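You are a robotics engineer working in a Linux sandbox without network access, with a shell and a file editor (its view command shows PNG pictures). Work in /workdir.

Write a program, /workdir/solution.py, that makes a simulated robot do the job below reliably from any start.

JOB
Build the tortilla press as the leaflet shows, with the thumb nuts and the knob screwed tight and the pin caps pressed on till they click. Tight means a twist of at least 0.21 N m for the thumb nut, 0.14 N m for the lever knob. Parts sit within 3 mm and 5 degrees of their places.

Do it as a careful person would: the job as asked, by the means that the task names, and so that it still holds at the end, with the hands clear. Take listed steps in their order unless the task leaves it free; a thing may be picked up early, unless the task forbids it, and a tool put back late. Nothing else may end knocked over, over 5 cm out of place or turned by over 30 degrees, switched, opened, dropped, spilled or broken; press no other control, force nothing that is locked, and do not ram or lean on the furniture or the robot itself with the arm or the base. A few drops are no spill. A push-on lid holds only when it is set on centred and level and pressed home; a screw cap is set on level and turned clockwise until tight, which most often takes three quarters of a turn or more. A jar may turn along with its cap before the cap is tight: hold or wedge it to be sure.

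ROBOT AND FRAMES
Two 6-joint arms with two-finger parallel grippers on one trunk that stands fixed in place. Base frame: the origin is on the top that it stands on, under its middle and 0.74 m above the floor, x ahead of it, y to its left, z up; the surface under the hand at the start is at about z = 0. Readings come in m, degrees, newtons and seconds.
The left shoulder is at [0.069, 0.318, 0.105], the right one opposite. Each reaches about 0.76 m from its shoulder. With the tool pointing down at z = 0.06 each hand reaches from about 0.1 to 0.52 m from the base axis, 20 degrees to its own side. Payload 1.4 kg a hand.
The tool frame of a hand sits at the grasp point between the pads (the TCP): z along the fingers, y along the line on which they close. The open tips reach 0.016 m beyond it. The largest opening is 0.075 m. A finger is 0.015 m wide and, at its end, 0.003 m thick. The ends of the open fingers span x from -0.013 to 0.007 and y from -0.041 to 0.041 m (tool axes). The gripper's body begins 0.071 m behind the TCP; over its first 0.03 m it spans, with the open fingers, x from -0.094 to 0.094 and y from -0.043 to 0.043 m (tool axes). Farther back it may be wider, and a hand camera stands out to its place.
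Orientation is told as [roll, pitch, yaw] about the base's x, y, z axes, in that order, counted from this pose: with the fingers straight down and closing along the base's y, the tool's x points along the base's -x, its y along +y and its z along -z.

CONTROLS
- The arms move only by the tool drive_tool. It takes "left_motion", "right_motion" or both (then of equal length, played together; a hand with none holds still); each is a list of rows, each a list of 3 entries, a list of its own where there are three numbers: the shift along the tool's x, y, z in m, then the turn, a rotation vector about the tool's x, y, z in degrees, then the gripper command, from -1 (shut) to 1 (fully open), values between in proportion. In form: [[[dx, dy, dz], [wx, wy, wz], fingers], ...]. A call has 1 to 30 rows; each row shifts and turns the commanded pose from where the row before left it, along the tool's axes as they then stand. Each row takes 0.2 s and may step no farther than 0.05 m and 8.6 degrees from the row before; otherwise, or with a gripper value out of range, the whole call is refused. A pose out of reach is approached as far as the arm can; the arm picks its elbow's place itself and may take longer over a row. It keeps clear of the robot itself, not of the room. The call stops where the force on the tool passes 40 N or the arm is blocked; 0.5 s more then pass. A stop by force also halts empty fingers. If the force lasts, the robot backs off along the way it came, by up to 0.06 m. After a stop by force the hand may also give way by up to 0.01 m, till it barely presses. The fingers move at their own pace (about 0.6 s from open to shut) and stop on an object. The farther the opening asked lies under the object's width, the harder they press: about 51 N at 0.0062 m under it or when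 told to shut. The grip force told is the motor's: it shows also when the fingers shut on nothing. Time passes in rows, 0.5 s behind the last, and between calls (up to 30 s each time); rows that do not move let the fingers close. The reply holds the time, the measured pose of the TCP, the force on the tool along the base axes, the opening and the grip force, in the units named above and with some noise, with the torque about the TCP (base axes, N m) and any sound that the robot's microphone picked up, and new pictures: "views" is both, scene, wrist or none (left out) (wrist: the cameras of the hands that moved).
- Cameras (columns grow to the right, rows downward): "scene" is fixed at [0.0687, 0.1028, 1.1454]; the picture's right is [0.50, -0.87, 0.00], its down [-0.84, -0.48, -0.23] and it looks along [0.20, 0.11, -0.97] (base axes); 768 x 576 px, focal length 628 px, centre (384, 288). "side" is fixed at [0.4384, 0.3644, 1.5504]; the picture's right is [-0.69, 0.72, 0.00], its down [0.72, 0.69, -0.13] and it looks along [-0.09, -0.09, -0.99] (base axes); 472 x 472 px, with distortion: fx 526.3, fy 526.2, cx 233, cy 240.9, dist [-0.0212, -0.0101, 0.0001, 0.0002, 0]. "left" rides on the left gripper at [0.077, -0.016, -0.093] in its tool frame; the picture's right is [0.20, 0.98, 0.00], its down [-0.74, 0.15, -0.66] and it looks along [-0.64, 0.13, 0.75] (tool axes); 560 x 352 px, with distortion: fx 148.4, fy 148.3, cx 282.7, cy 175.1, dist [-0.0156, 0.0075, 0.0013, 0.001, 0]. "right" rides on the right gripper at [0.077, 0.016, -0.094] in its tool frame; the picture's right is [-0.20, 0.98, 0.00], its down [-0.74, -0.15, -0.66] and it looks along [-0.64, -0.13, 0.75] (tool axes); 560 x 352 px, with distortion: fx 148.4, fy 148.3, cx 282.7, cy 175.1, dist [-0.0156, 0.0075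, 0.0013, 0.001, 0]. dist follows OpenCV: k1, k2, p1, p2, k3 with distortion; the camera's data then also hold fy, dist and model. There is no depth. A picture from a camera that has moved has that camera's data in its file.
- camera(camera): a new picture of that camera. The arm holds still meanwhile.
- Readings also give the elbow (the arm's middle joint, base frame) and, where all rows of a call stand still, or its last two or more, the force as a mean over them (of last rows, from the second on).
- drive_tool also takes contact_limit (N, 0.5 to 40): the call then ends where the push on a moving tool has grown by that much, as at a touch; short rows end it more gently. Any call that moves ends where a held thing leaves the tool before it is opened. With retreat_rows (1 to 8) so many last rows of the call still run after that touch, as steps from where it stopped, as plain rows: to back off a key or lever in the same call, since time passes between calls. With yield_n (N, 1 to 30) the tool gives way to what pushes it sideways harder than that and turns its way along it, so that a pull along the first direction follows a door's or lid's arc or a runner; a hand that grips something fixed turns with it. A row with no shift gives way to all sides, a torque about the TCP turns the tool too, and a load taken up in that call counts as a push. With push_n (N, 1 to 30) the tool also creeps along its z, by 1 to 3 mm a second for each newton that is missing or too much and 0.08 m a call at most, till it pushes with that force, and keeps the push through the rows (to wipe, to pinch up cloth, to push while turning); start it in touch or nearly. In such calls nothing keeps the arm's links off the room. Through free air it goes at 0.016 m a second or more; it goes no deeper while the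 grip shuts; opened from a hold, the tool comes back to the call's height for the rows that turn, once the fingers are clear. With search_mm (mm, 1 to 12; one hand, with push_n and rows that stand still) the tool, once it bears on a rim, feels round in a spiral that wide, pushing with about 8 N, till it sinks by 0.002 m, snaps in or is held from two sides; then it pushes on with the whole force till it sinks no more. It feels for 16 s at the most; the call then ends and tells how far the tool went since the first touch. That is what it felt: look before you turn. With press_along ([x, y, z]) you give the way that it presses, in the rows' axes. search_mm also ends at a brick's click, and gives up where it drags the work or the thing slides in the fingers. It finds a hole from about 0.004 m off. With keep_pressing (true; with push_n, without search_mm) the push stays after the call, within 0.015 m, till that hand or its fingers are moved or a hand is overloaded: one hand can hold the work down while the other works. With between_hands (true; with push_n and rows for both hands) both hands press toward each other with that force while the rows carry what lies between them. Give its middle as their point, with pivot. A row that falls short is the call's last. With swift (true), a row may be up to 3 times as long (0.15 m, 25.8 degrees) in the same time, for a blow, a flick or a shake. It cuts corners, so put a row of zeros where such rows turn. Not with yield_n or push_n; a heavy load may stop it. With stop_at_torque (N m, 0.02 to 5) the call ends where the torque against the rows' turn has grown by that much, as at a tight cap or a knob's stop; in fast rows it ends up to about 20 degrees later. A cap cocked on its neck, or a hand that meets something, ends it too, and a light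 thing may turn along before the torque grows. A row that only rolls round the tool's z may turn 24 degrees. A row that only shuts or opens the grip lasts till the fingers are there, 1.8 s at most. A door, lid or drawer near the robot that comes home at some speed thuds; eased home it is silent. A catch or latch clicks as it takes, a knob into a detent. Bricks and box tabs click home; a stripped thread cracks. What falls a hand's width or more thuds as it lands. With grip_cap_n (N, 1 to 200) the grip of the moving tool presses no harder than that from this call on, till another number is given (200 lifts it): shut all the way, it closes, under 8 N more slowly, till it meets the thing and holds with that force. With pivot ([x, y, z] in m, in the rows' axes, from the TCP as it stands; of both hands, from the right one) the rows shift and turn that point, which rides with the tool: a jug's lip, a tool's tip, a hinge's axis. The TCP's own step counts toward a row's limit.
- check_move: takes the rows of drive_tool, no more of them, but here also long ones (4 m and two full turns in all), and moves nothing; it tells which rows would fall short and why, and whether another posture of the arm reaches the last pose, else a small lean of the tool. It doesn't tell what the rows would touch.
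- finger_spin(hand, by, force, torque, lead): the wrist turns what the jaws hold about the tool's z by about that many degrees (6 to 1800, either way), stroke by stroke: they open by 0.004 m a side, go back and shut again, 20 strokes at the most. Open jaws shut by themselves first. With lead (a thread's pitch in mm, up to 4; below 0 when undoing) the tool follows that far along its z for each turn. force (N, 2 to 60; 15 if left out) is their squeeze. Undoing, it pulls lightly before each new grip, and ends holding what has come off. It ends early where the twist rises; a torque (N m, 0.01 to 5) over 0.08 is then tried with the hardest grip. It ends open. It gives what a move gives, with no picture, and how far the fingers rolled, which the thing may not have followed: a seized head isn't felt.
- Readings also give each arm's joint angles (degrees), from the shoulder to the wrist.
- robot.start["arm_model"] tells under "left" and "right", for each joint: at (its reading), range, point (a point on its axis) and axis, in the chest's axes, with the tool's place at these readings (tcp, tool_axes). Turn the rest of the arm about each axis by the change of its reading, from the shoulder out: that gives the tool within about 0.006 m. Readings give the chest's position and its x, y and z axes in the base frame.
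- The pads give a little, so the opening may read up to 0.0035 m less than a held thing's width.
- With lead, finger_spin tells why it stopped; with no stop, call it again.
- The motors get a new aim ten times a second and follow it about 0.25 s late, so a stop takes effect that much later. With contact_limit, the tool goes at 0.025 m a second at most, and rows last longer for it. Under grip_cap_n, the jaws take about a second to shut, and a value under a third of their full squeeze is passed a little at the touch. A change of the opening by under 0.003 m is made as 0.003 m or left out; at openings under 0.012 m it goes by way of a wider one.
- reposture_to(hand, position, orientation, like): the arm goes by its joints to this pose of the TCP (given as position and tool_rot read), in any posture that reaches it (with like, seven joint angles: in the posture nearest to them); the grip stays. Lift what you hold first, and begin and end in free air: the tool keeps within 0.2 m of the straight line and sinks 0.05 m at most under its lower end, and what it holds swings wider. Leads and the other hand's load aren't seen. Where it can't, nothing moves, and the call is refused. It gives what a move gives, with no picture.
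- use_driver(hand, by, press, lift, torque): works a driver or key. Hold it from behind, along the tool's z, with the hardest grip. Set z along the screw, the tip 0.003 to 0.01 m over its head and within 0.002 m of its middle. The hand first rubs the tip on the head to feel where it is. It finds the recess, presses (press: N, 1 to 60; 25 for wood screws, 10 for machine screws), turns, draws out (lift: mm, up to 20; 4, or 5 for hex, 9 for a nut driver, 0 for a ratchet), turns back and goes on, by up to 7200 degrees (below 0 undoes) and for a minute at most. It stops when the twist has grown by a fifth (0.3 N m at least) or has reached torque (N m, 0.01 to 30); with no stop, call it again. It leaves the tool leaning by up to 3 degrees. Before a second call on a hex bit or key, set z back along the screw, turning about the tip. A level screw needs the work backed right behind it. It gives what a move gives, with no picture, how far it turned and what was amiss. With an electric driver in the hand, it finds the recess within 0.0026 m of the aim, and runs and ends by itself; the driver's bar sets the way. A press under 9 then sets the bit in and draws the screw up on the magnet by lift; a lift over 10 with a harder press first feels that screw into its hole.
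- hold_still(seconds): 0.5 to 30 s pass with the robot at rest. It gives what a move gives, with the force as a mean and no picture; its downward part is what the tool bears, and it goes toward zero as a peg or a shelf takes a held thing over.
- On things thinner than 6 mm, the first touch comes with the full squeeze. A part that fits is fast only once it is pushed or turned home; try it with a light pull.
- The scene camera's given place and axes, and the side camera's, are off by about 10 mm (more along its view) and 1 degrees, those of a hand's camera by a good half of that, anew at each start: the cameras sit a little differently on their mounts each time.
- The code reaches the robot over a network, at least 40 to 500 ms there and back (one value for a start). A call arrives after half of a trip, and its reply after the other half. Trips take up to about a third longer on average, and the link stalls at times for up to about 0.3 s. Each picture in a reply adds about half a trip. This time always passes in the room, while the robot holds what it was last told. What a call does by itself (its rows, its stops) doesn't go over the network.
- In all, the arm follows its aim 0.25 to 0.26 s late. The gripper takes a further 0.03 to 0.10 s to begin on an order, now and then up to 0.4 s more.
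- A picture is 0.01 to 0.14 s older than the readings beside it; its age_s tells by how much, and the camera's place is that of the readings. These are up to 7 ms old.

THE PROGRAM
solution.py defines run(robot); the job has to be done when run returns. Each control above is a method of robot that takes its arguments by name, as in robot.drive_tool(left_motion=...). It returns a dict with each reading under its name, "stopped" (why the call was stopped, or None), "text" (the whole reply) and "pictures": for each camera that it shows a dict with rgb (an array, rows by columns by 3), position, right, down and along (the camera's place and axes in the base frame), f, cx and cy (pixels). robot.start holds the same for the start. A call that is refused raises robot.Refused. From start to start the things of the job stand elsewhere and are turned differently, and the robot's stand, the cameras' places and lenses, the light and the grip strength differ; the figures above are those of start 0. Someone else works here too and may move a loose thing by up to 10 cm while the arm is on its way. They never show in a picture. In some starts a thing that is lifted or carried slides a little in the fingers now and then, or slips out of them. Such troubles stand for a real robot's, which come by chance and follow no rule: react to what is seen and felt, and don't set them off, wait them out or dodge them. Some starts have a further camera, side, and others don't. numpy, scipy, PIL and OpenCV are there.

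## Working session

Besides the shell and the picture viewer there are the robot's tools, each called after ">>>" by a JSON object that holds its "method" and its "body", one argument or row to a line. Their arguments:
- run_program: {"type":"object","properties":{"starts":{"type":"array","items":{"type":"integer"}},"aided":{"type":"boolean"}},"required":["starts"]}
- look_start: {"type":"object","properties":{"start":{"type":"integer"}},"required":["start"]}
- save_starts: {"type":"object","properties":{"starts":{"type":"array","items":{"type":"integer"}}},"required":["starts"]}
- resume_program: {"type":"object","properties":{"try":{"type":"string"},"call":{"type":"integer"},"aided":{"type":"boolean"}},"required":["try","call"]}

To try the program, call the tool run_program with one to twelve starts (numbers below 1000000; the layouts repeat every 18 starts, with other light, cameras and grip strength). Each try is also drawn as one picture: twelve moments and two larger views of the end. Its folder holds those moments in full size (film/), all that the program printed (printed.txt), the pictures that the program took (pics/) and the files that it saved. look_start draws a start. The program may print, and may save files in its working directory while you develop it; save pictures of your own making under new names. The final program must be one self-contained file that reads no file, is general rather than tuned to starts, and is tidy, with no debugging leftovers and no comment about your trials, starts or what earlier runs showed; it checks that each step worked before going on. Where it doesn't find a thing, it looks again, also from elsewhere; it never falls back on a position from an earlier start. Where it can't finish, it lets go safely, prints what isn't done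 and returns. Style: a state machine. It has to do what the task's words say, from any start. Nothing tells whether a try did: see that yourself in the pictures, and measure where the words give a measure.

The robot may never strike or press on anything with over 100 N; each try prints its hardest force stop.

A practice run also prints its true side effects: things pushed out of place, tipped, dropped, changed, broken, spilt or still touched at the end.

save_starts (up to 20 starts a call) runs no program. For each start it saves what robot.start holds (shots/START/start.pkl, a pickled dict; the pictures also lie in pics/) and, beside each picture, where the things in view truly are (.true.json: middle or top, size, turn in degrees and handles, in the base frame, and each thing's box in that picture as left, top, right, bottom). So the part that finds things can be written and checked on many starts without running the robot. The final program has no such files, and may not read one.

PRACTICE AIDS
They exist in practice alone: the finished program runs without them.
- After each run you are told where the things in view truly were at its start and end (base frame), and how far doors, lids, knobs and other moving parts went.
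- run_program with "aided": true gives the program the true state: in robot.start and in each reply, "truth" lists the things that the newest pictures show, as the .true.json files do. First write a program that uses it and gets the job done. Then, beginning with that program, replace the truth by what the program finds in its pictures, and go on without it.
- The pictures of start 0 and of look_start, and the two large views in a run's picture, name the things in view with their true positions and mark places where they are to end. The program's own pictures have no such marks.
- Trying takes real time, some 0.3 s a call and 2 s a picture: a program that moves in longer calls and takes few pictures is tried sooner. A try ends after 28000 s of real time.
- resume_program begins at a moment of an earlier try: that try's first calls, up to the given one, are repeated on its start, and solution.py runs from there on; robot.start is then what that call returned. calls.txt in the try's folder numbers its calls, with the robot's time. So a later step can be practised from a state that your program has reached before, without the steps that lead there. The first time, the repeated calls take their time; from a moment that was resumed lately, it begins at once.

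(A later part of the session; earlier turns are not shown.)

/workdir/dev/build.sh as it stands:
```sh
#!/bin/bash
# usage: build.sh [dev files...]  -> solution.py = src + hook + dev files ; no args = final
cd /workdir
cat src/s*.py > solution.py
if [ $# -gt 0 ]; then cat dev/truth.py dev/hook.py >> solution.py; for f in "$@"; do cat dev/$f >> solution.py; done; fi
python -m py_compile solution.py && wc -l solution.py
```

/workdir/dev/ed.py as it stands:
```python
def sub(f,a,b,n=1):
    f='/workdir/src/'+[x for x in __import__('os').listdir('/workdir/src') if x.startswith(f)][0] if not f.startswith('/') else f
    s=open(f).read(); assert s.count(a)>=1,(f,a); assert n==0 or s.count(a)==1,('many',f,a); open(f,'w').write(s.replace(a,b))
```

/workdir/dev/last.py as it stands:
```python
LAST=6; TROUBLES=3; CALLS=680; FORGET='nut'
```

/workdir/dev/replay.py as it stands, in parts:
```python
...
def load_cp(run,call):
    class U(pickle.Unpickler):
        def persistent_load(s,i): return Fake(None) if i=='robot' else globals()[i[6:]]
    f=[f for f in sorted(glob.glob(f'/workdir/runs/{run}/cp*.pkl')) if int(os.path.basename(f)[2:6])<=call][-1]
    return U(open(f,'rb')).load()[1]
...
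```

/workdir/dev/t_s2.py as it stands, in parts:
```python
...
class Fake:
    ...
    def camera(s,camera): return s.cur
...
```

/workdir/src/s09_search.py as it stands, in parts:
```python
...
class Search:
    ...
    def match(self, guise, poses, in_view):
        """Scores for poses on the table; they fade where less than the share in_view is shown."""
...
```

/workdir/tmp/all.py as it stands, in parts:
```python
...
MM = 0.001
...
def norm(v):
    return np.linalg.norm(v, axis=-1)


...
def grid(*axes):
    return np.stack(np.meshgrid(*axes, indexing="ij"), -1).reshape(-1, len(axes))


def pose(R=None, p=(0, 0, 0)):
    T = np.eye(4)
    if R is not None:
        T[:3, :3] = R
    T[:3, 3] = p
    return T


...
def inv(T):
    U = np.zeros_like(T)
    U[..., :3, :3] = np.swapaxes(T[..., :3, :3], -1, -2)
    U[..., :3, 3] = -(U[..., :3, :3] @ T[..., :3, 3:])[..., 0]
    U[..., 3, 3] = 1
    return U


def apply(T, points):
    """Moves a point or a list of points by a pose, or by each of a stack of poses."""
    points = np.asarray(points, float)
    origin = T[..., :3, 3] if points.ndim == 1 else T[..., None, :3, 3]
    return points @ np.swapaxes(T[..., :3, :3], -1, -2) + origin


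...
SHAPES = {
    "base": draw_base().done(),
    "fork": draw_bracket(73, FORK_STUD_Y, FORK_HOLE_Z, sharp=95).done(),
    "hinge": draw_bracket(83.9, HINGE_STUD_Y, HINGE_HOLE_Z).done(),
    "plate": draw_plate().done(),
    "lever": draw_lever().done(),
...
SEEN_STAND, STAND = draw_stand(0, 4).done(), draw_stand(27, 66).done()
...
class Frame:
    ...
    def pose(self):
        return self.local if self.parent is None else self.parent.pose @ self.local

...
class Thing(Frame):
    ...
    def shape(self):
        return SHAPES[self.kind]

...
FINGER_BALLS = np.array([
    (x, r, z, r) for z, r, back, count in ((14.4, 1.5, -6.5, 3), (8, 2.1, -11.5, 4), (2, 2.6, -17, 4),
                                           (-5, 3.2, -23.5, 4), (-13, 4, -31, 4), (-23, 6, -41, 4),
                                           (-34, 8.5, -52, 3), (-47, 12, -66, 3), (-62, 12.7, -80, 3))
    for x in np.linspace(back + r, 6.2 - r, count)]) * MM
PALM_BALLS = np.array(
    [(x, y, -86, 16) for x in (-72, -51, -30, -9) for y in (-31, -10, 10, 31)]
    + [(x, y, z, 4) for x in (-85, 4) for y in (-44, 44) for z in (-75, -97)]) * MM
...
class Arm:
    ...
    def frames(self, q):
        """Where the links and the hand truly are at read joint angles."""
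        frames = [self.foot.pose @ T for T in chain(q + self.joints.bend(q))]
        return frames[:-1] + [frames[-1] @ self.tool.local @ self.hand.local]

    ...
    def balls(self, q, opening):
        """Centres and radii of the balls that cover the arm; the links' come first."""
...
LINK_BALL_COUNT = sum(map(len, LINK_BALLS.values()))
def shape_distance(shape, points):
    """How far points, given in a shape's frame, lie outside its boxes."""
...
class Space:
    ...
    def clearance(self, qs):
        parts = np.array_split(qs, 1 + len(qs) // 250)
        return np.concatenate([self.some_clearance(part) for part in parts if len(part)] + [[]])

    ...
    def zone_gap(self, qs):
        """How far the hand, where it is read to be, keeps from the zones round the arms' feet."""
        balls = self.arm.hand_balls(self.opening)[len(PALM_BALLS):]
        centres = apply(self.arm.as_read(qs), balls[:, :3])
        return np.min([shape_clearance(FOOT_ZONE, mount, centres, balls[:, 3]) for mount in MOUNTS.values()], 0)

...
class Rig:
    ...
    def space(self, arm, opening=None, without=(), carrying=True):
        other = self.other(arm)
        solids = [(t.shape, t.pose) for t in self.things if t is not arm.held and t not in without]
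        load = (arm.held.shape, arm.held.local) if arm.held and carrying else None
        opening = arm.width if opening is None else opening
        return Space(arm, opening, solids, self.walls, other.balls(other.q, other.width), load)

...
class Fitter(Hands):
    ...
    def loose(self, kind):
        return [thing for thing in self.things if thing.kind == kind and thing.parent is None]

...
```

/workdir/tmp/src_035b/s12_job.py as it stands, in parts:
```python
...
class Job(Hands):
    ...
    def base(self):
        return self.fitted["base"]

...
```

View /workdir/tmp/a.png

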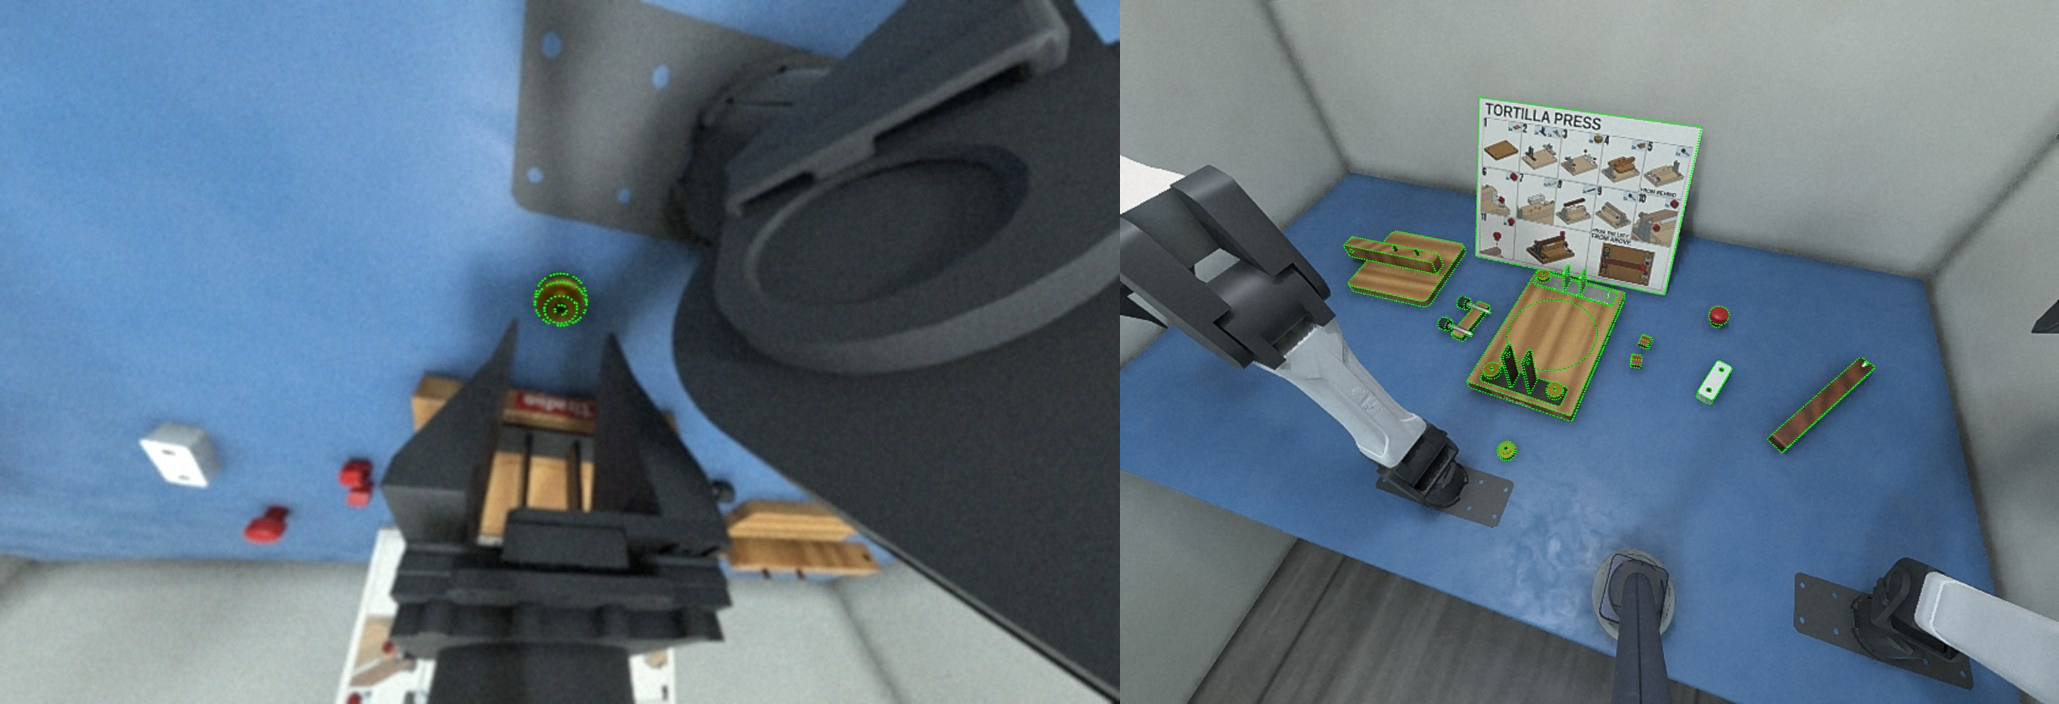

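```bash
cd /workdir; sed -n 1,214p src/s05*; cat dev/replay.py
```

```text
# ---------------------------------------------------------------------------------------------
# The arms. Joint angles are the six that move, counted alike for both arms.
# ---------------------------------------------------------------------------------------------

SIDES = {"left": 1, "right": -1}
MOUNTS = {name: shift(0.06, 0.3 * side, 0.105) for name, side in SIDES.items()}
DOWN = np.diag([-1.0, 1.0, -1.0, 1.0])
JOINT_AXES = (2, 1, 1, 1, 2, 0)
LINKS = (shift(), shift(0.02), shift(z=0.264), shift(0.245, 0, 0.06), shift(0.074), shift())
FLANGE = shift(0.1663, 0, -0.044) @ turn(1, 90)
UPPER_ARM, FOREARM, FOREARM_ANGLE = 0.264, np.hypot(0.245, 0.06), np.arctan2(0.06, 0.245)
GRAVITY = -9.81 * Z
LINK_WEIGHTS = [(1, (0, 0, 0.132), 1.2 * GRAVITY), (2, (0.12, 0, 0.05), 0.9 * GRAVITY),
                (3, (0.06, 0, 0.04), 0.45 * GRAVITY), (4, (0.02, 0, 0), 0.35 * GRAVITY),
                (6, (-0.035, 0, -0.1), 0.7 * GRAVITY)]
NM_PER_DEGREE = np.array([1.4, 1.4, 1.4, 0.175, 0.175, 0.175])
SAG_PER_NM = np.array([0, 0.05, 0.05, 0.45, 0.9, 0.2])
SWIVEL_PLAY = 0.11
CAMERA_AXES = np.array([[0.2024, 0.9793, 0], [-0.7387, 0.1523, -0.6566], [-0.643, 0.1324, 0.7544]])
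FULL_OPENING = 0.075
PINCH = np.array([0, 0, 0.01])

# Balls that cover the arm, as (x, y, z, radius) in a link's frame, and those of one finger (mm).
LINK_BALLS = {
    1: [(0, 0, z, 0.05) for z in (0.06, 0.12, 0.18, 0.23)],
    2: [(0, 0, 0, 0.06), (0, 0, 0.055, 0.055)] + [(x, 0, 0.06, 0.045) for x in (0.06, 0.11, 0.16, 0.21)],
    3: [(0, 0, 0, 0.048), (0.03, 0, 0.06, 0.038), (0.074, 0, 0.04, 0.04), (0.074, 0, 0.075, 0.043)],
}
FINGER_BALLS = np.array([
    (x, r, z, r) for z, r, back, count in ((14.4, 1.5, -6.5, 3), (8, 2.1, -11.5, 4), (2, 2.6, -17, 4),
                                           (-5, 3.2, -23.5, 4), (-13, 4, -31, 4), (-23, 6, -41, 4),
                                           (-34, 8.5, -52, 3), (-47, 12, -66, 3), (-62, 12.7, -80, 3))
    for x in np.linspace(back + r, 6.2 - r, count)]) * MM
PALM_BALLS = np.array(
    [(x, y, -86, 16) for x in (-72, -51, -30, -9) for y in (-31, -10, 10, 31)]
    + [(x, y, z, 4) for x in (-85, 4) for y in (-44, 44) for z in (-75, -97)]) * MM
MOTOR_BALLS = np.array([(-44, 0, z, 34) for z in (-110, -135, -160, -185)]) * MM


def chain(q):
    """The frames of the six links and of the tool in the arm's foot; q may be a stack."""
    q = np.asarray(q, float)
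    frames, T = [], np.eye(4)
    for i, (link, axis) in enumerate(zip(LINKS, JOINT_AXES)):
        T = T @ link @ turn(axis, q[..., i])
        frames.append(T)
    return frames + [T @ FLANGE]


def shoulder_and_elbow(out, up):
    """The two angles (radians) that bring the forearm's end there; NaN where it is too far."""
    far = np.hypot(out, up)
    with np.errstate(invalid="ignore"):
        shoulder = np.arccos((UPPER_ARM ** 2 + far ** 2 - FOREARM ** 2) / (2 * UPPER_ARM * far))
        elbow = np.arccos((UPPER_ARM ** 2 + FOREARM ** 2 - far ** 2) / (2 * UPPER_ARM * FOREARM))
    return np.arctan2(out, up) - shoulder, np.pi / 2 - elbow + FOREARM_ANGLE


def unchain(T):
    """The joint angles for tool poses given in the arm's foot."""
    wrist = T @ inv(FLANGE)
    x, y, z = np.moveaxis(wrist[..., :3, 3], -1, 0)
    swivel = np.arctan2(y, x)
    M = turn(2, -swivel / DEG) @ wrist
    pitch = np.arctan2(-M[..., 2, 0], M[..., 0, 0])
    pitch = np.where(pitch < -np.pi / 2, pitch + 2 * np.pi, pitch)
    shoulder, elbow = shoulder_and_elbow(np.hypot(x, y) - 0.02 - 0.074 * np.cos(pitch),
                                         z + 0.074 * np.sin(pitch))
    return np.stack([swivel, shoulder, elbow, pitch - shoulder - elbow,
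                     np.arcsin(np.clip(M[..., 1, 0], -1, 1)),
                     np.arctan2(-M[..., 1, 2], M[..., 1, 1])], -1) / DEG


def body_jacobian(q):
    """The tool's twist, in its own axes, for a degree of each joint."""
    *links, tool = chain(q)
    columns = [adjoint(inv(tool) @ link)[:, 3 + axis] for link, axis in zip(links, JOINT_AXES)]
    return np.array(columns).T * DEG


def joint_torques(q, forces):
    """The joints' torques under forces, each a link's number, a point in it and a vector."""
    frames = chain(q)
    torques = np.zeros(np.shape(q))
    for link, centre, force in forces:
        point = apply(frames[link], centre)
        for joint in range(min(link + 1, 6)):
            (x, y, z), axis = (point - frames[joint][..., :3, 3]).T, frames[joint][..., :3, JOINT_AXES[joint]].T
            torques[..., joint] += (axis[0] * (y * force[2] - z * force[1]) + axis[1] * (z * force[0] - x * force[2])
                                    + axis[2] * (x * force[1] - y * force[0])).T
    return torques


class Joints(Frame):
    """The tool in the arm's foot: the read angles plus their offsets, sag and gear play."""

    def __init__(self, belief, foot, q):
        self.offsets, self.sag = np.zeros(6), SAG_PER_NM.copy()
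        self.q, self.play, self.load = q, 0.0, []
        deviations = np.r_[0.5, 1, 1.5, 2.5, 2, 3.5, SAG_PER_NM * 0.3 + 0.005]
        super().__init__(belief, foot, None, np.diag(deviations ** 2))
        self.move_to(q)

    def bend(self, q):
        return self.offsets + self.sag * joint_torques(q, LINK_WEIGHTS + self.load) + np.eye(6)[0] * self.play

    def own_jacobian(self):
        J = body_jacobian(self.q + self.bend(self.q))
        return np.c_[J, J * joint_torques(self.q, LINK_WEIGHTS + self.load)]

    def correct(self, error):
        self.offsets, self.sag = self.offsets + error[:6], self.sag + error[6:]
        self.move_to(self.q)

    def move_to(self, q):
        self.play = np.clip(self.play - (q[0] - self.q[0]), -SWIVEL_PLAY, SWIVEL_PLAY)
        self.q = q
        self.local = chain(q + self.bend(q))[-1]


class Arm:
    def __init__(self, belief, name, reply):
        self.name, self.side, self.mount = name, SIDES[name], MOUNTS[name]
        self.low = np.array([-160.5 - 12.5 * self.side, -88, -68, -88, -88, -118])
        self.high = np.array([160.5 - 12.5 * self.side, 118, 85, 88, 88, 118])
        self.aim = self.read_angles(reply)
        self.foot = Frame(belief, None, self.mount, spread((7, 7, 3), (0.7, 0.7, 0.5)))
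        self.joints = Joints(belief, self.foot, self.aim)
        self.tool = Frame(belief, self.joints, shift(), spread((0.2, 0.2, 0.4), 0.08))
        self.hand = Frame(belief, self.tool, shift(), spread(0.4, 0.12))
        axes = CAMERA_AXES * np.array([[self.side, 1, 1], [1, self.side, 1], [1, self.side, 1]])
        seat = pose(Rotation.from_matrix(axes.T).as_matrix(), (0.0777, -0.016 * self.side, -0.0943))
        self.camera = Frame(belief, self.hand, seat, spread((3.5, 4.5, 9), 0.4))
        self.lens = Picture(reply["pictures"][name])
        self.opening = self.width = reply[name + "_width"]
        self.held, self.mishaps = None, []
        self.aim_known = False
        self.bias = np.zeros(6)
        self.finger_fits = 0

    @property
    def q(self):
        return self.joints.q

    def read_angles(self, reply):
        roll, pitch, yaw = reply[self.name + "_tool_rot"]
        T = shift(*reply[self.name + "_position"]) @ turn(2, yaw) @ turn(1, pitch) @ turn(0, roll) @ DOWN
        q = unchain(inv(self.mount) @ T)
        if not np.isfinite(q).all():
            a, s = reply[self.name + "_joint angles"], -self.side
            q = np.array([s * a[0], a[1], a[3] - 90, a[4], -s * (a[5] - 90), s * a[6]])
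        return q

    def take_reading(self, reply):
        q = self.read_angles(reply)
        moved = np.abs(q - self.q)
        self.width = reply[self.name + "_width"]
        self.joints.move_to(q)
        if moved.max() > 0.12:
            keep = np.exp(-moved.max() / 15 - 0.03)
            swivel = body_jacobian(q)[:, 0] * min(moved[0], 0.06)
            self.hand.local = twist(untwist(self.hand.local) * keep)
            self.hand.blur(spread(0.4, 0.12) * (1 - keep ** 2) + np.outer(swivel, swivel) * keep, keep)

    @contextmanager
    def supposing(self, q):
        """Believes for a while that the arm stands at other joint angles."""
        joints = self.joints
        before = joints.q, joints.play, joints.local
        joints.move_to(q)
        yield
        joints.q, joints.play, joints.local = before

    def as_read(self, q):
        """The tool pose that the robot reads, and is told, for joint angles."""
        return self.mount @ chain(q)[-1]

    def command(self, q, push=None):
        """The aim that brings the soft joints to q under their load, pushing with a force if told."""
        aim = q + self.bias - joint_torques(q, self.joints.load) / NM_PER_DEGREE
        if push is not None:
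            aim += joint_torques(q, [(6, PINCH, push)]) * (1 / NM_PER_DEGREE + self.joints.sag)
        return aim

    def frames(self, q):
        """Where the links and the hand truly are at read joint angles."""
        frames = [self.foot.pose @ T for T in chain(q + self.joints.bend(q))]
        return frames[:-1] + [frames[-1] @ self.tool.local @ self.hand.local]

    def solve(self, T):
        """The read joint angles that put the hand truly at T; NaN where it is out of reach."""
        true = unchain(inv(self.foot.pose) @ T @ inv(self.tool.local @ self.hand.local))
        return true - self.joints.bend(true - self.joints.offsets)

    def slack(self, q):
        """How many degrees the joints stay inside their limits."""
        return np.nan_to_num(np.minimum(q - self.low, self.high - q).min(-1), nan=-99)

    def hand_balls(self, opening):
        """The balls that cover the hand; the palm's come first."""
        lens = self.camera.local[:3, 3] - self.camera.local[:3, 2] * 0.011
        stalk = [np.r_[lens + share * ((-0.044, 0, -0.12) - lens), 0.009] for share in (0.22, 0.4, 0.58)]
        finger = FINGER_BALLS + (0, opening / 2, 0, 0)
        return np.vstack([PALM_BALLS, finger, finger * (1, -1, 1, 1), MOTOR_BALLS, np.r_[lens, 0.024], stalk])

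    def balls(self, q, opening):
        """Centres and radii of the balls that cover the arm; the links' come first."""
        frames = self.frames(q)
        groups = [(frames[i], np.array(balls)) for i, balls in LINK_BALLS.items()]
        groups.append((frames[-1], self.hand_balls(opening)))
        return (np.concatenate([apply(T, balls[:, :3]) for T, balls in groups], -2),
                np.concatenate([balls[:, 3] for _, balls in groups]))


from t_s2 import *
def views(run):
    vs=sorted(glob.glob(f'/workdir/runs/{run}/view*.pkl'))
    fs=sorted((f for f in glob.glob(f'/workdir/runs/{run}/pics/*.png') if '/000_' not in f),key=lambda f:int(os.path.basename(f).split('_')[0]))
    return {int(v[-8:-4]):(v,f) for v,f in zip(vs,fs)}
def load_view(vf):
    v=pickle.load(open(vf[0],'rb')); d=dict(v['data']); d['rgb']=cv2.imread(vf[1])[...,::-1].copy(); return v,Picture(d)
def load_cp(run,call):
    class U(pickle.Unpickler):
        def persistent_load(s,i): return Fake(None) if i=='robot' else globals()[i[6:]]
    f=[f for f in sorted(glob.glob(f'/workdir/runs/{run}/cp*.pkl')) if int(os.path.basename(f)[2:6])<=call][-1]
    return U(open(f,'rb')).load()[1]
def rig_at(run,call,vs=None):
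    "the last checkpoint before a view, with arms and things set as they were at that view"
    vs=vs or views(run); call=max(c for c in vs if c<=call); v,p=load_view(vs[call]); job=load_cp(run,call)
    pool=job.things+job.missing; job.things=[]
    for k,T,fitted in v['things']:
        t=min((t for t in pool if t.kind==k),key=lambda t:norm(t.pose[:3,3]-T[:3,3])); pool.remove(t); job.things.append(t); t.want=T
    job.missing=pool
    for a in job.arms:
        q,a.width,C,H,held=v['arms'][a.name]; a.joints.move_to(q); a.aim=q; a.opening=a.width; a.hand.local=inv(a.tool.pose)@H; a.camera.local=inv(H)@C
        a.held=None if held is None else job.things[held]
        if a.held: a.held.parent=a.hand
    for t in sorted(job.things,key=lambda t:t.parent is not None): t.local=t.want if t.parent is None else inv(t.parent.pose)@t.want
    return job,v,p
```

```bash
cd /workdir/dev; export OMP_NUM_THREADS=1; cat > t_self.py <<'E'
from replay import *
job=load_cp('044_start89',466); a=job.arms[0]
for q in ([-28,-29.1,51.5,66.9,3.2,-32.4],[-28.2,-28.1,52.9,67.2,0,-31.8],[-27.6,-24,60.4,56.3,-0.7,-31.2]):
    q=np.array(q); c,r=a.balls(q,0.041); F=a.frames(q)
    sp=job.space(a,0.041,job.loose('nut')); print('clear',sp.clearance(q[None])/MM,'zone',sp.zone_gap(q[None])/MM)
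    h=slice(LINK_BALL_COUNT,None)
    loc=apply(inv(F[1]),c[h]); # upper arm frame
    d=np.hypot(loc[:,0],loc[:,1])-r[h]; i=d.argsort()[:4]; print('upper arm: ',[(int(k),(loc[k]/MM).round().tolist(),r[h][k]/MM) for k in i])
    g=shape_distance(STAND,c[h])-r[h]; i=g.argsort()[:4]; print('stand',[(int(k),(c[h][k]/MM).round().tolist(),r[h][k]/MM,round(g[k]/MM,1)) for k in i])
    print('cam',(F[-1]@a.camera.local)[:3,3]/MM,'tcp',F[-1][:3,3]/MM, 'tool x',F[-1][:3,0],'tool y',F[-1][:3,1], 'z',F[-1][:3,2])
    g=shape_distance(job.base.shape,apply(inv(job.base.pose),c[h]))-r[h]; print('base',g.min()/MM)
    for t in job.things:
        g=shape_distance(t.shape,apply(inv(t.pose),c))-r
        if g.min()<0.02: print(t.kind,g.min()/MM,g.argmin()-LINK_BALL_COUNT)
print(len(PALM_BALLS),len(FINGER_BALLS))
E
python t_self.py
```

```text
clear [10.4476] zone [16.7966]
upper arm:  [(26, [37.0, 7.0, -94.0], np.float64(1.5)), (30, [40.0, 8.0, -88.0], np.float64(2.1)), (25, [41.0, 10.0, -96.0], np.float64(1.5)), (34, [43.0, 8.0, -83.0], np.float64(2.6))]
stand [(42, [137.0, 251.0, 71.0], np.float64(4.0), np.float64(35.0)), (38, [136.0, 250.0, 63.0], np.float64(3.2), np.float64(35.3)), (74, [137.0, 202.0, 69.0], np.float64(4.0), np.float64(35.5)), (52, [142.0, 258.0, 106.0], np.float64(12.0), np.float64(35.5))]
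cam [ 50.2506 206.1958 144.0254] tcp [140.1658 227.0237  57.559 ] tool x [-0.9971 -0.0117 -0.0749] tool y [-0.0147  0.9991  0.0395] z [ 0.0744  0.0405 -0.9964]
base 56.1259087960888
fork 10.447646644205127 53
clear [15.0181] zone [12.0065]
upper arm:  [(26, [27.0, -2.0, -94.0], np.float64(1.5)), (30, [31.0, -1.0, -88.0], np.float64(2.1)), (25, [31.0, 0.0, -96.0], np.float64(1.5)), (34, [34.0, -1.0, -83.0], np.float64(2.6))]
stand [(74, [125.0, 199.0, 64.0], np.float64(4.0), np.float64(23.3)), (70, [125.0, 200.0, 56.0], np.float64(3.2), np.float64(23.4)), (42, [125.0, 248.0, 65.0], np.float64(4.0), np.float64(23.4)), (66, [124.0, 200.0, 49.0], np.float64(2.6), np.float64(23.4))]
cam [ 43.5103 206.2067 144.5785] tcp [127.6504 223.405   51.7365] tool x [-1.      0.0022 -0.0073] tool y [0.0021 0.9999 0.0141] z [ 0.0073  0.0141 -0.9999]
base 59.37729282992552
fork 15.018065445707828 18
clear [-4.1032] zone [9.6329]
upper arm:  [(26, [17.0, -4.0, -128.0], np.float64(1.5)), (30, [20.0, -3.0, -122.0], np.float64(2.1)), (25, [21.0, -2.0, -130.0], np.float64(1.5)), (34, [23.0, -2.0, -117.0], np.float64(2.6))]
stand [(74, [125.0, 199.0, 25.0], np.float64(4.0), np.float64(22.9)), (78, [127.0, 197.0, 35.0], np.float64(6.0), np.float64(22.9)), (42, [125.0, 248.0, 25.0], np.float64(4.0), np.float64(23.0)), (46, [127.0, 250.0, 35.0], np.float64(6.0), np.float64(23.1))]
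cam [ 44.394  206.5931 106.3364] tcp [126.995  223.3299  12.0393] tool x [-1.      0.0021  0.0091] tool y [0.0022 1.     0.009 ] z [-0.0091  0.009  -0.9999]
base 28.425953116641153
fork 6.2208193201753605 1
nut 6.614168919836241 61
24 32
```

```bash
cd /workdir/dev; export OMP_NUM_THREADS=1; cat >> t_self.py <<'E'
f=job.fitted['lever bracket'] if 'lever bracket' in job.fitted else [t for t in job.things if t.kind=='fork'][0]
P=apply(f.pose,f.shape.points)/MM; print(f.pose[:3,3]/MM,P.min(0),P.max(0)); top=P[P[:,2]>P[:,2].max()-8]; print(top.min(0),top.max(0))
for m,h,r in f.shape.boxes: print(apply(f.pose,m)/MM,h/MM,r)
for q in ([-28,-29.1,51.5,66.9,3.2,-32.4],[-28.2,-28.1,52.9,67.2,0,-31.8]):
    H=a.frames(np.array(q))[-1]; L_=apply(inv(H),P*MM)/MM; k=L_[L_[:,2]<-45]; print(k.min(0),k.max(0)); print(k[np.argsort(-(k[:,0]-k[:,2]))[:3]])
E
python t_self.py | tail -22; sed -n 283,303p ../src/s02*
```

```text
fork 15.018065445707828 18
clear [-4.1032] zone [9.6329]
upper arm:  [(26, [17.0, -4.0, -128.0], np.float64(1.5)), (30, [20.0, -3.0, -122.0], np.float64(2.1)), (25, [21.0, -2.0, -130.0], np.float64(1.5)), (34, [23.0, -2.0, -117.0], np.float64(2.6))]
stand [(74, [125.0, 199.0, 25.0], np.float64(4.0), np.float64(22.9)), (78, [127.0, 197.0, 35.0], np.float64(6.0), np.float64(22.9)), (42, [125.0, 248.0, 25.0], np.float64(4.0), np.float64(23.0)), (46, [127.0, 250.0, 35.0], np.float64(6.0), np.float64(23.1))]
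cam [ 44.394  206.5931 106.3364] tcp [126.995  223.3299  12.0393] tool x [-1.      0.0021  0.0091] tool y [0.0022 1.     0.009 ] z [-0.0091  0.009  -0.9999]
base 28.425953116641153
fork 6.2208193201753605 1
nut 6.614168919836241 61
24 32
[236.0794 235.6492  26.3434] [214.1641 162.0284  26.8889] [258.0005 309.2719 117.3631]
[221.321  216.2107 110.3727] [251.0537 255.1548 117.3631]
[236.0823 235.6501  28.6434] [18.  73.   1.7] 0.0
[235.1617 218.8965  73.8512] [13.8  1.9 43.5] 0.0
[237.1181 252.4395  73.8354] [13.8  1.9 43.5] 0.0
[-114.9621  -10.2574  -53.557 ] [-84.6607  29.0947 -45.3191]
[[-86.6124  -7.5515 -52.4287]
 [-86.0035  -8.1759 -51.735 ]
 [-86.7008  -6.2892 -52.3714]]
[-123.7711   -6.2824  -64.9743] [-94.006   32.8121 -45.3314]
[[-95.5662  -3.9249 -63.6201]
 [-95.6371  -2.6604 -63.6011]
 [-95.708   -1.3958 -63.5822]]
        for line in FINGER_LINES[name]:
            points = (np.array(line) + Y * opening / MM / 2) * (1, outward, 1)
            front = np.tile(X, (len(points) - 1, 1))
            shape.edges(points[:-1], points[1:], front, front, CREASE)
    return shape.done()


def draw_finger(outward):
    shape = Shape(20)
    rings = [[(6.2, 0, z), (6.2, outward * thick, z), (back, outward * thick * 0.6, z), (back, 0, z)]
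             for z, thick, back in FINGER_SECTIONS]
    for i in range(len(rings) - 1):
        shape.loft(rings[i:i + 2])
    return shape.prism(oblong(-12, 6.5, *sorted((outward * 24, -outward * 38))), -77, -65).done()


FINGERS = {outward: draw_finger(outward) for outward in (-1, 1)}
PALM = Shape(20).prism(oblong(-87, 6.5, -46, 46), -100, -73).lathe([(32, -200), (32, -100)], (-44, 0))
PALM.done()
```

```bash
cd /workdir/dev; export OMP_NUM_THREADS=1; cat > t_carve.py <<'E'
from replay import *
import re
XS=np.arange(-100,-30,5); ZS=np.arange(-80,-20,5); YS=(-30,0,30)
pts=grid(XS,YS,ZS)*MM
best=np.full(len(pts),1.0); cnt=np.zeros(len(pts))
for run in sorted(glob.glob('/workdir/runs/04[012]_start*')):
    run=os.path.basename(run)
    if not os.path.exists(f'/workdir/runs/{run}/joints.txt'): continue
    J=[l.split() for l in open(f'/workdir/runs/{run}/joints.txt')]
    calls=[]
    for l in open(f'/workdir/runs/{run}/log.txt'):
        m=re.match(r'\[(\d+) \d+s\] (drive_tool|reposture_to|finger_spin)',l)
        if m: calls+= [int(m.group(1))]*len(re.findall(r' [lr] n=',l))
    if len(calls)!=len(J): print(run,'mismatch',len(calls),len(J)); continue
    vs=sorted(glob.glob(f'/workdir/runs/{run}/view*.pkl')); vc=[int(v[-8:-4]) for v in vs]
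    cps=sorted(glob.glob(f'/workdir/runs/{run}/cp*.pkl')); cc=[int(os.path.basename(f)[2:6]) for f in cps]
    job=None; cur=None; curv=None
    for c,j in zip(calls,J):
        if not cc or c<cc[0]: continue
        k=max(x for x in cc if x<=c)
        if k!=cur: job=load_cp(run,k); cur=k
        kv=max(i for i,x in enumerate(vc) if x<=c)
        if kv!=curv: v=pickle.load(open(vs[kv],'rb')); curv=kv
        a=job.arms[j[0]=='right']; q=np.array(j[4:10],float); F=np.array(j[16:19],float)
        if norm(F)>7: continue
        q0,w,C,H,held=v['arms'][a.name]
        if np.abs(q-q0).max()>40: continue
        Hn=H@inv(a.frames(q0)[-1])@a.frames(q)[-1]
        P=apply(Hn,pts); d=P[:,2].copy()
        for i,(kind,T,f) in enumerate(v['things']):
            if kind in('base','fork','hinge','plate','lever') and i not in [x[4] for x in v['arms'].values()]:
                d=np.minimum(d,shape_distance(SHAPES[kind],apply(inv(T),P)))
        best=np.minimum(best,d); cnt+=d<0.001
B=(best/MM).reshape(len(XS),3,len(ZS)); Cn=cnt.reshape(B.shape)
for y in range(3):
    print('y',YS[y],' x:',XS)
    for z in range(len(ZS)): print(ZS[z],B[:,y,z].round().astype(int),Cn[:,y,z].astype(int))
E
time python t_carve.py
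```

```text
y -30  x: [-100  -95  -90  -85  -80  -75  -70  -65  -60  -55  -50  -45  -40  -35]
-80 [17 21 26 30 30 31 32 32 29 27 25 24 25 26] [0 0 0 0 0 0 0 0 0 0 0 0 0 0]
-75 [19 23 26 29 29 29 30 29 26 23 21 20 21 22] [0 0 0 0 0 0 0 0 0 0 0 0 0 0]
-70 [16 19 22 25 25 24 25 26 23 20 18 17 17 19] [0 0 0 0 0 0 0 0 0 0 0 0 0 0]
-65 [12 15 18 21 20 20 21 23 20 18 15 14 15 16] [0 0 0 0 0 0 0 0 0 0 0 0 0 0]
-60 [ 8 11 14 17 15 15 16 19 18 16 14 13 13 15] [0 0 0 0 0 0 0 0 0 0 0 0 0 0]
-55 [ 4  7 10 12 10 10 12 15 16 14 13 13 13 13] [0 0 0 0 0 0 0 0 0 0 0 0 0 0]
-50 [ 0  3  6  9  5  5  8 12 14 13 13 13 13 13] [5 0 0 0 0 0 0 0 0 0 0 0 0 0]
-45 [-4 -1  2  5  2  1  4  8 11 13 13 13 13 13] [14 12  0  0  0  0  0  0  0  0  0  0  0  0]
-40 [-8 -5 -2  1 -1 -3  1  4  7 11 12 13 13 13] [28 17 13  1  6  6  1  0  0  0  0  0  0  0]
-35 [-12  -9  -6  -3  -5  -6  -3   0   4   7  10  12  13  13] [34 29 21 19 16  6  6  1  0  0  0  0  0  0]
-30 [-16 -13 -10  -7  -5  -8  -7  -3   0   3   7   9   9  11] [41 34 34 28 20 19  6  6  3  0  0  0  0  0]
-25 [-20 -17 -14 -11  -8  -5  -8  -7  -4   0   3   4   5   8] [61 49 38 34 33 22 19  7  6  4  0  0  0  0]
y 0  x: [-100  -95  -90  -85  -80  -75  -70  -65  -60  -55  -50  -45  -40  -35]
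-80 [ 5  5  8 12 17 21 26 30 26 23 21 21 21 22] [0 0 0 0 0 0 0 0 0 0 0 0 0 0]
-75 [ 5  5  8 12 17 21 26 26 22 19 17 16 16 18] [0 0 0 0 0 0 0 0 0 0 0 0 0 0]
-70 [ 5  5  8 12 17 21 22 23 19 15 12 11 11 14] [0 0 0 0 0 0 0 0 0 0 0 0 0 0]
-65 [ 5  5  8 12 17 17 18 19 16 12  8  6  7 10] [0 0 0 0 0 0 0 0 0 0 0 0 0 0]
-60 [ 5  5  8 12 12 12 13 16 12  9  5  1  3  6] [0 0 0 0 0 0 0 0 0 0 0 0 0 0]
-55 [ 4  5  8 11  8  7  9 11  9  5  2 -2 -1  3] [0 0 0 0 0 0 0 0 0 0 0 6 5 0]
-50 [ 0  3  6  9  4  2  4  7  6  2 -2 -5 -4 -1] [5 0 0 0 0 0 0 0 0 0 6 6 6 6]
-45 [-4 -1  2  5  2 -2  0  3  2 -1 -5 -9 -8 -5] [14 12  0  0  0  6  4  0  0  6  6  6  6  6]
-40 [ -8  -5  -2   1  -1  -5  -4  -2  -1  -5  -8 -12 -11  -8] [28 17 13  1 15 15  7  6  8  6  6  6  6  6]
-35 [-12  -9  -6  -3  -5  -7  -9  -6  -4  -8 -12 -13 -13 -12] [34 28 20 19 26 15 15 16 14 12  6  6  6  6]
-30 [-16 -13 -10  -7  -6 -10 -10 -10  -8  -5  -8 -11 -13 -13] [42 37 39 42 29 28 16 18 19 16 13 12  6  6]
-25 [-20 -17 -14 -11  -8  -9 -11  -9 -11 -10  -7  -8 -11 -13] [61 56 45 43 40 32 30 20 19 20 17 18 15 10]
y 30  x: [-100  -95  -90  -85  -80  -75  -70  -65  -60  -55  -50  -45  -40  -35]
-80 [ 9  9 11 14 18 23 26 26 26 26 25 25 26 28] [0 0 0 0 0 0 0 0 0 0 0 0 0 0]
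-75 [ 9  9 11 14 18 23 27 27 27 26 24 24 24 25] [0 0 0 0 0 0 0 0 0 0 0 0 0 0]
-70 [ 9  9 11 14 18 23 25 27 26 23 21 21 21 22] [0 0 0 0 0 0 0 0 0 0 0 0 0 0]
-65 [ 9  9 11 14 17 20 21 23 23 21 19 18 19 20] [0 0 0 0 0 0 0 0 0 0 0 0 0 0]
-60 [ 7  6  8 11 13 15 17 19 21 19 17 17 17 18] [0 0 0 0 0 0 0 0 0 0 0 0 0 0]
-55 [ 4  2  4  6  8 10 12 15 18 18 17 17 17 17] [0 0 0 0 0 0 0 0 0 0 0 0 0 0]
-50 [ 0 -2 -1  2  4  5  8 12 14 17 17 17 17 17] [5 5 4 0 0 0 0 0 0 0 0 0 0 0]
-45 [-4 -2 -1  0  2  1  5  8 11 14 15 17 17 17] [19 17  5  4  0  0  0  0  0  0  0  0  0  0]
-40 [-8 -5 -2  1 -1 -2  1  4  8 11 12 14 15 17] [33 22 18  2  6  6  1  0  0  0  0  0  0  0]
-35 [-12  -9  -6  -3  -4  -6  -3   1   4   7  10  10  11  12] [39 34 25 20 17  6  6  1  0  0  0  0  0  0]
-30 [-16 -13 -10  -7  -5  -8  -6  -3   0   4   6   6   6   8] [47 44 39 33 20 19  6  6  4  0  0  0  0  0]
-25 [-20 -17 -14 -11  -8  -6  -8  -7  -3   0   3   1   2   5] [63 53 46 40 36 22 19  7  6  4  0  2  0  0]
real	0m40.372s
user	0m21.746s
sys	0m2.975s
```

```bash
cd /workdir/dev; export OMP_NUM_THREADS=1; python - <<'E'
from ed import *
sub('s05', """                                           (-34, 8.5, -52, 3), (-47, 12, -66, 3), (-62, 12.7, -80, 3))""",
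"""                                           (-34, 8.5, -52, 3), (-47, 12, -66, 3), (-62, 12.7, -90, 4))""")
sub('s05', """    + [(x, y, z, 4) for x in (-85, 4) for y in (-44, 44) for z in (-75, -97)]) * MM""",
"""    + [(x, y, z, 4) for x in (-85, 4) for y in (-44, 44) for z in (-75, -97)]
    + [(-86, y, -71, 9) for y in (-34, -17, 0, 17, 34)]) * MM""")
E
cd ..; bash dev/build.sh last.py x16.py; cd dev; python t_self.py | grep clear; cat t_plan.py | head -50; cat t_s2.py | head -30
```

```text
3161 solution.py
clear [2.2523] zone [16.7966]
clear [1.3522] zone [12.0065]
clear [-4.1032] zone [9.6329]
from t_s2 import *
def world(s):
    rig=Hands(Fake(load_start(s))); truth=load_truth(s); b=[T for k,T in truth if k=='base'][0]
    truth.append(('leaflet',shift(b[0,3]+0.175,b[1,3])@turn(1,30)))
    for k,T in truth:
        t=next((t for t in rig.missing if t.kind==k),None)
        if t: rig.missing.remove(t); t.put(None,T,spread(1,1)); rig.things.append(t)
    rig.walls=np.array([b[0,3]+0.35,b[1,3]+0.68,0.68-b[1,3]]); rig.park=lambda a:None; rig.set_fingers=lambda a,o:None; return rig
def lean(T): return np.degrees(np.arccos(-T[2,2]))
if __name__=='__main__':
  for s in map(int,sys.argv[1:]):
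    rig=world(s); fitted={'base':next(t for t in rig.things if t.kind=='base')}; out=[]; t0=time.time()
    for st in LEAFLET:
        T=fitted[st.anchor].pose@st.seat; loose=[t for t in rig.things if t.kind==st.kind and t not in fitted.values()]
        pin=fitted[st.name[:-3]+'pin'] if st.kind=='cap' else None; o=st.kind+':'
        try:
            for n in range(3):
                P0={t:t.pose for t in loose}; m=rig.plan_move(loose,T,pin); m.thing.local=m.place; o+=f"{'~' if m.is_relay else ''}{m.arm.name[0].upper()}{m.cost:.1f}"+('/' if m.way[2]<0.999 else ''); g=rig.space(m.arm,HANDLING[st.kind].width+WIDE).zone_gap(m.arm.solve(raised(P0[m.thing]@m.grip,np.array([0,HOVER]),m.way))).min(); o+=f'<{g/MM:.0f}>' if g<0.022 else ''
                if not m.is_relay: break
            th=m.thing; th.local=T
        except Trouble: o+='FAIL'; th=loose[0]; th.local=T
        fitted[st.name]=th
        if st.kind in SCREWED:
            try: p=rig.plan_strokes(th,T); o+=f"({p.arm.name[0]}{p.sweep}@{lean(p.grip):.0f})"
            except Trouble: o+='(NOTURN)'
        out.append(o)
    print(s,f'{time.time()-t0:.0f}s',*out,flush=True)
from lib import *
class Fake:
    def __init__(s,st): s.start=st
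    def camera(s,camera): return s.cur
    def check_move(s,**k): s.asked=getattr(s,'asked',0)+1; return {'text':'ok'}
def report(rig,truth,tag,t0,verbose=True):
    out=[]; used=set()
    b=[t for t in rig.things if t.kind=='base']; tb=[t for k,t in truth if k=='base'][0]
    for t in rig.things:
        if t.kind=='leaflet': out.append(f"leaflet@{((t.centre-tb[:3,3])/MM).round()[:2].astype(int).tolist()},{heading(t.pose):.0f},{np.degrees(np.arctan2(t.pose[0,2],t.pose[2,2])):.0f}"); continue
        d,i=min((norm(apply(T,t.shape.middle)-t.centre) if k==t.kind else 9,i) for i,(k,T) in enumerate(truth))
        per=180 if t.kind in('hinge','fork','pad','rest') else 360
        e=(heading(t.pose)-heading(truth[i][1])+per/2)%per-per/2 if t.kind not in('nut','knob') else 0
        if d>0.045 or i in used: out.append(f'FALSE {t.kind}@{(t.centre[:2]/MM).round()}')
        elif abs(e)>12 or (verbose and t.kind in TWO_ENDED): out.append(f"{t.kind}:{e:.0f}/p{t.proof:.0f}")
        used.add(i)
    print(tag,f'{time.time()-t0:.0f}s','missing',' '.join(t.kind for t in rig.missing),'|',*out,'walls',(rig.walls/MM).round().astype(int).tolist(),'base y',round(tb[1,3]/MM),flush=True)
def see(rig,c,r):
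    rig.robot.cur=r
    if c in SIDES: a=rig.arms[c=='right']; p=rig.wrist_picture(a); v=a.camera
    else: p=rig.picture(c); v=rig.fixed_cameras[c]
    rig.scan(p,v); return p,v
def draw(rig,p,v,k=1):
    im=cv2.resize(p.rgb[...,::-1],None,fx=k,fy=k,interpolation=cv2.INTER_CUBIC)
    for t in rig.things:
        U=inv(v.pose)@t.pose; i,_=p.outline(t.shape,U,rig.screen(v,[t]),gap=2)
        for u in p.project(apply(U,t.shape.points[i])): cv2.circle(im,(int((u[0]+.5)*k),int((u[1]+.5)*k)),0,(0,255,0),-1)
        c=apply(U,t.shape.middle); u=p.project(c)
        if p.shows(c,u): cv2.putText(im,t.kind,(int(u[0]*k)+6,int(u[1]*k)-6),0,0.4,(0,255,255),1)
    w=rig.walls; line=np.vstack([np.linspace(a,b,200) for a,b in(((0,w[1],0),(w[0],w[1],0)),((w[0],w[1],0),(w[0],-w[2],0)),((w[0],-w[2],0),(0,-w[2],0)))]); c=apply(inv(v.pose),line); u=p.project(c)
```

```bash
cd /workdir/dev; export OMP_NUM_THREADS=1; (python t_plan.py 0 1 2 3 4 5 6 7 8 > ../tmp/p1.txt 2>&1 &  python t_plan.py 9 10 11 12 13 14 15 16 17 > ../tmp/p2.txt 2>&1; wait); cat ../tmp/p1.txt ../tmp/p2.txt
```

```text
0 8s fork:L4.0/ hinge:L3.4 nut:L0.0(l132@18) nut:L0.0(l144@18) nut:L0.0(l180@9) nut:R1.2<20>(l180@9) plate:L0.0/ pin:L0.5 cap:R7.3 pad:L0.1 lever:L1.2 pin:L0.4 cap:R3.4 knob:L0.1(l132@30)
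1 13s fork:R0.1 hinge:R0.1 nut:R0.0(r144@18) nut:R0.0(r144@18) nut:R0.1/(r180@9) nut:R0.2<20>(r180@9) plate:~L0.8R0.2 pin:R0.3 cap:R3.4 pad:~R5.5<-2>R0.1<21> lever:~R2.1R0.5 pin:R0.2 cap:R2.0 knob:R0.1(r144@30)
2 10s fork:L0.2 hinge:~L1.2/L3.4 nut:L0.1(l120@27) nut:L0.0(l156@18) nut:L0.0(l180@9) nut:R0.7(l144@18) plate:L0.1 pin:L0.6 cap:R5.9 pad:R2.6 lever:L0.2 pin:L0.6 cap:R2.0 knob:~R1.1L0.4(l132@30)
3 9s fork:L0.7 hinge:L0.3 nut:L0.1(l108@27) nut:L0.0(l156@18) nut:L0.0(l180@9) nut:R0.7(l180@9) plate:~L0.7L0.1 pin:L0.7 cap:R5.2 pad:L0.2 lever:R3.2 pin:L0.8 cap:R1.7 knob:L0.4(l144@30)
4 11s fork:L0.6 hinge:L3.7 nut:R0.0(r84@9) nut:L0.0(l132@9) nut:L0.0(l180@9) nut:R0.2(r132@27) plate:L0.3 pin:L0.7 cap:R4.8 pad:R0.3 lever:~R1.3R0.8 pin:L1.2 cap:R1.9 knob:L0.4(l108@30)
5 12s fork:R0.1 hinge:L0.6<18> nut:R0.0(r108@0) nut:L0.0(l108@0) nut:L0.0(l180@9) nut:R1.1(r180@9) plate:~L0.7L0.4 pin:L1.2 cap:R4.1 pad:~R1.5/R0.2 lever:R0.7 pin:L0.9 cap:R2.9 knob:R0.8(r132@37)
6 8s fork:R0.1 hinge:R0.5 nut:R0.0(r132@9) nut:L0.0(l84@9) nut:L0.2(l132@27) nut:R0.2(r180@9) plate:L2.5/ pin:L1.1 cap:R3.8 pad:R0.2 lever:~R0.8R0.4 pin:L0.9 cap:R2.2 knob:R0.4(r108@30)
7 6s fork:L0.2 hinge:L0.3<19> nut:L0.1(l108@27) nut:L0.0(l156@18) nut:L0.1(l180@9) nut:L0.2(l180@9) plate:L0.1 pin:L0.6 cap:R5.3 pad:L1.1 lever:R3.1 pin:L0.8 cap:R2.3 knob:L0.2/(l132@30)
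8 9s fork:L0.2 hinge:L0.3 nut:L0.0(l120@18) nut:L0.0(l156@18) nut:L0.0(l180@9) nut:L0.2(l180@9) plate:~L3.0L0.1 pin:L0.4 cap:R6.0 pad:~R0.6L0.2 lever:~L4.1L0.6 pin:L0.3 cap:R5.1 knob:L0.1(l132@15)
9 8s fork:R0.6 hinge:L0.2 nut:R0.1(r84@9) nut:L0.0(l132@9) nut:L0.1(l180@9) nut:R0.4(l168@9) plate:L0.8 pin:L0.6 cap:R4.6 pad:L0.4 lever:R1.3 pin:L1.0 cap:R1.9 knob:R0.7(l132@30)
10 9s fork:R0.2 hinge:R0.1 nut:R0.0(r132@9) nut:L0.0(l84@9) nut:L0.2(l132@27) nut:R0.0(r180@9) plate:L5.5 pin:L1.2 cap:R3.6 pad:R0.1 lever:R0.2 pin:L0.9 cap:R2.0 knob:R0.4(r108@30)
11 12s fork:L0.8 hinge:L0.2 nut:L0.1(l120@27) nut:L0.0(l156@18) nut:L0.0(l180@9) nut:L0.4(l168@9) plate:L0.5 pin:L0.5 cap:R5.3 pad:L0.2 lever:~R0.7L0.2 pin:L0.6 cap:R1.7 knob:L0.2(l132@30)
12 9s fork:R0.3 hinge:L3.6 nut:R0.0(r132@9) nut:L0.1(l108@0) nut:R0.2(l132@18) nut:R0.2(r180@9) plate:L0.4 pin:L1.3 cap:R3.8 pad:R0.1 lever:R3.6 pin:R1.0/ cap:R2.3 knob:R0.8(r120@30)
13 9s fork:R0.3 hinge:L0.3 nut:R0.0(r108@0) nut:L0.0(l132@9) nut:L1.8<17>(l180@9) nut:FAIL(r180@9) plate:L0.1 pin:L1.1 cap:R4.2 pad:R0.1 lever:R0.6 pin:L1.0 cap:R1.9 knob:R0.4(l132@30)
14 10s fork:L0.1 hinge:L0.3 nut:L0.1(l144@27) nut:L0.1(l156@18) nut:L0.1(l180@9) nut:L1.4<15>(l180@9) plate:L0.0 pin:L0.4 cap:R6.4 pad:L0.1 lever:~R1.3/L0.2 pin:L0.3 cap:~L3.4R3.3 knob:L0.1(l132@30)
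15 8s fork:R0.4 hinge:L3.9 nut:R0.0(r132@9) nut:L0.0(l108@0) nut:L0.0(l180@9) nut:R0.1(r180@9) plate:L0.4 pin:L1.1 cap:R4.0 pad:R0.2 lever:R0.3 pin:L0.9 cap:R2.5 knob:R0.5(r132@30)
16 7s fork:R0.3 hinge:R0.2 nut:R0.0(r132@9) nut:L0.0(l84@9) nut:R0.3/(r120@27) nut:R0.3/(r180@9) plate:L4.8 pin:L1.3 cap:R3.7 pad:R0.2 lever:R1.5 pin:R1.0/ cap:R2.2 knob:R0.4(r120@30)
17 6s fork:L0.2 hinge:L0.1 nut:L0.0(l132@18) nut:L0.0(l156@18) nut:L0.1/(l180@9) nut:L0.1(l180@9) plate:L2.0/ pin:L0.4 cap:R5.9 pad:L0.1 lever:L1.2 pin:L0.3 cap:R3.2 knob:L0.4(l132@30)
```

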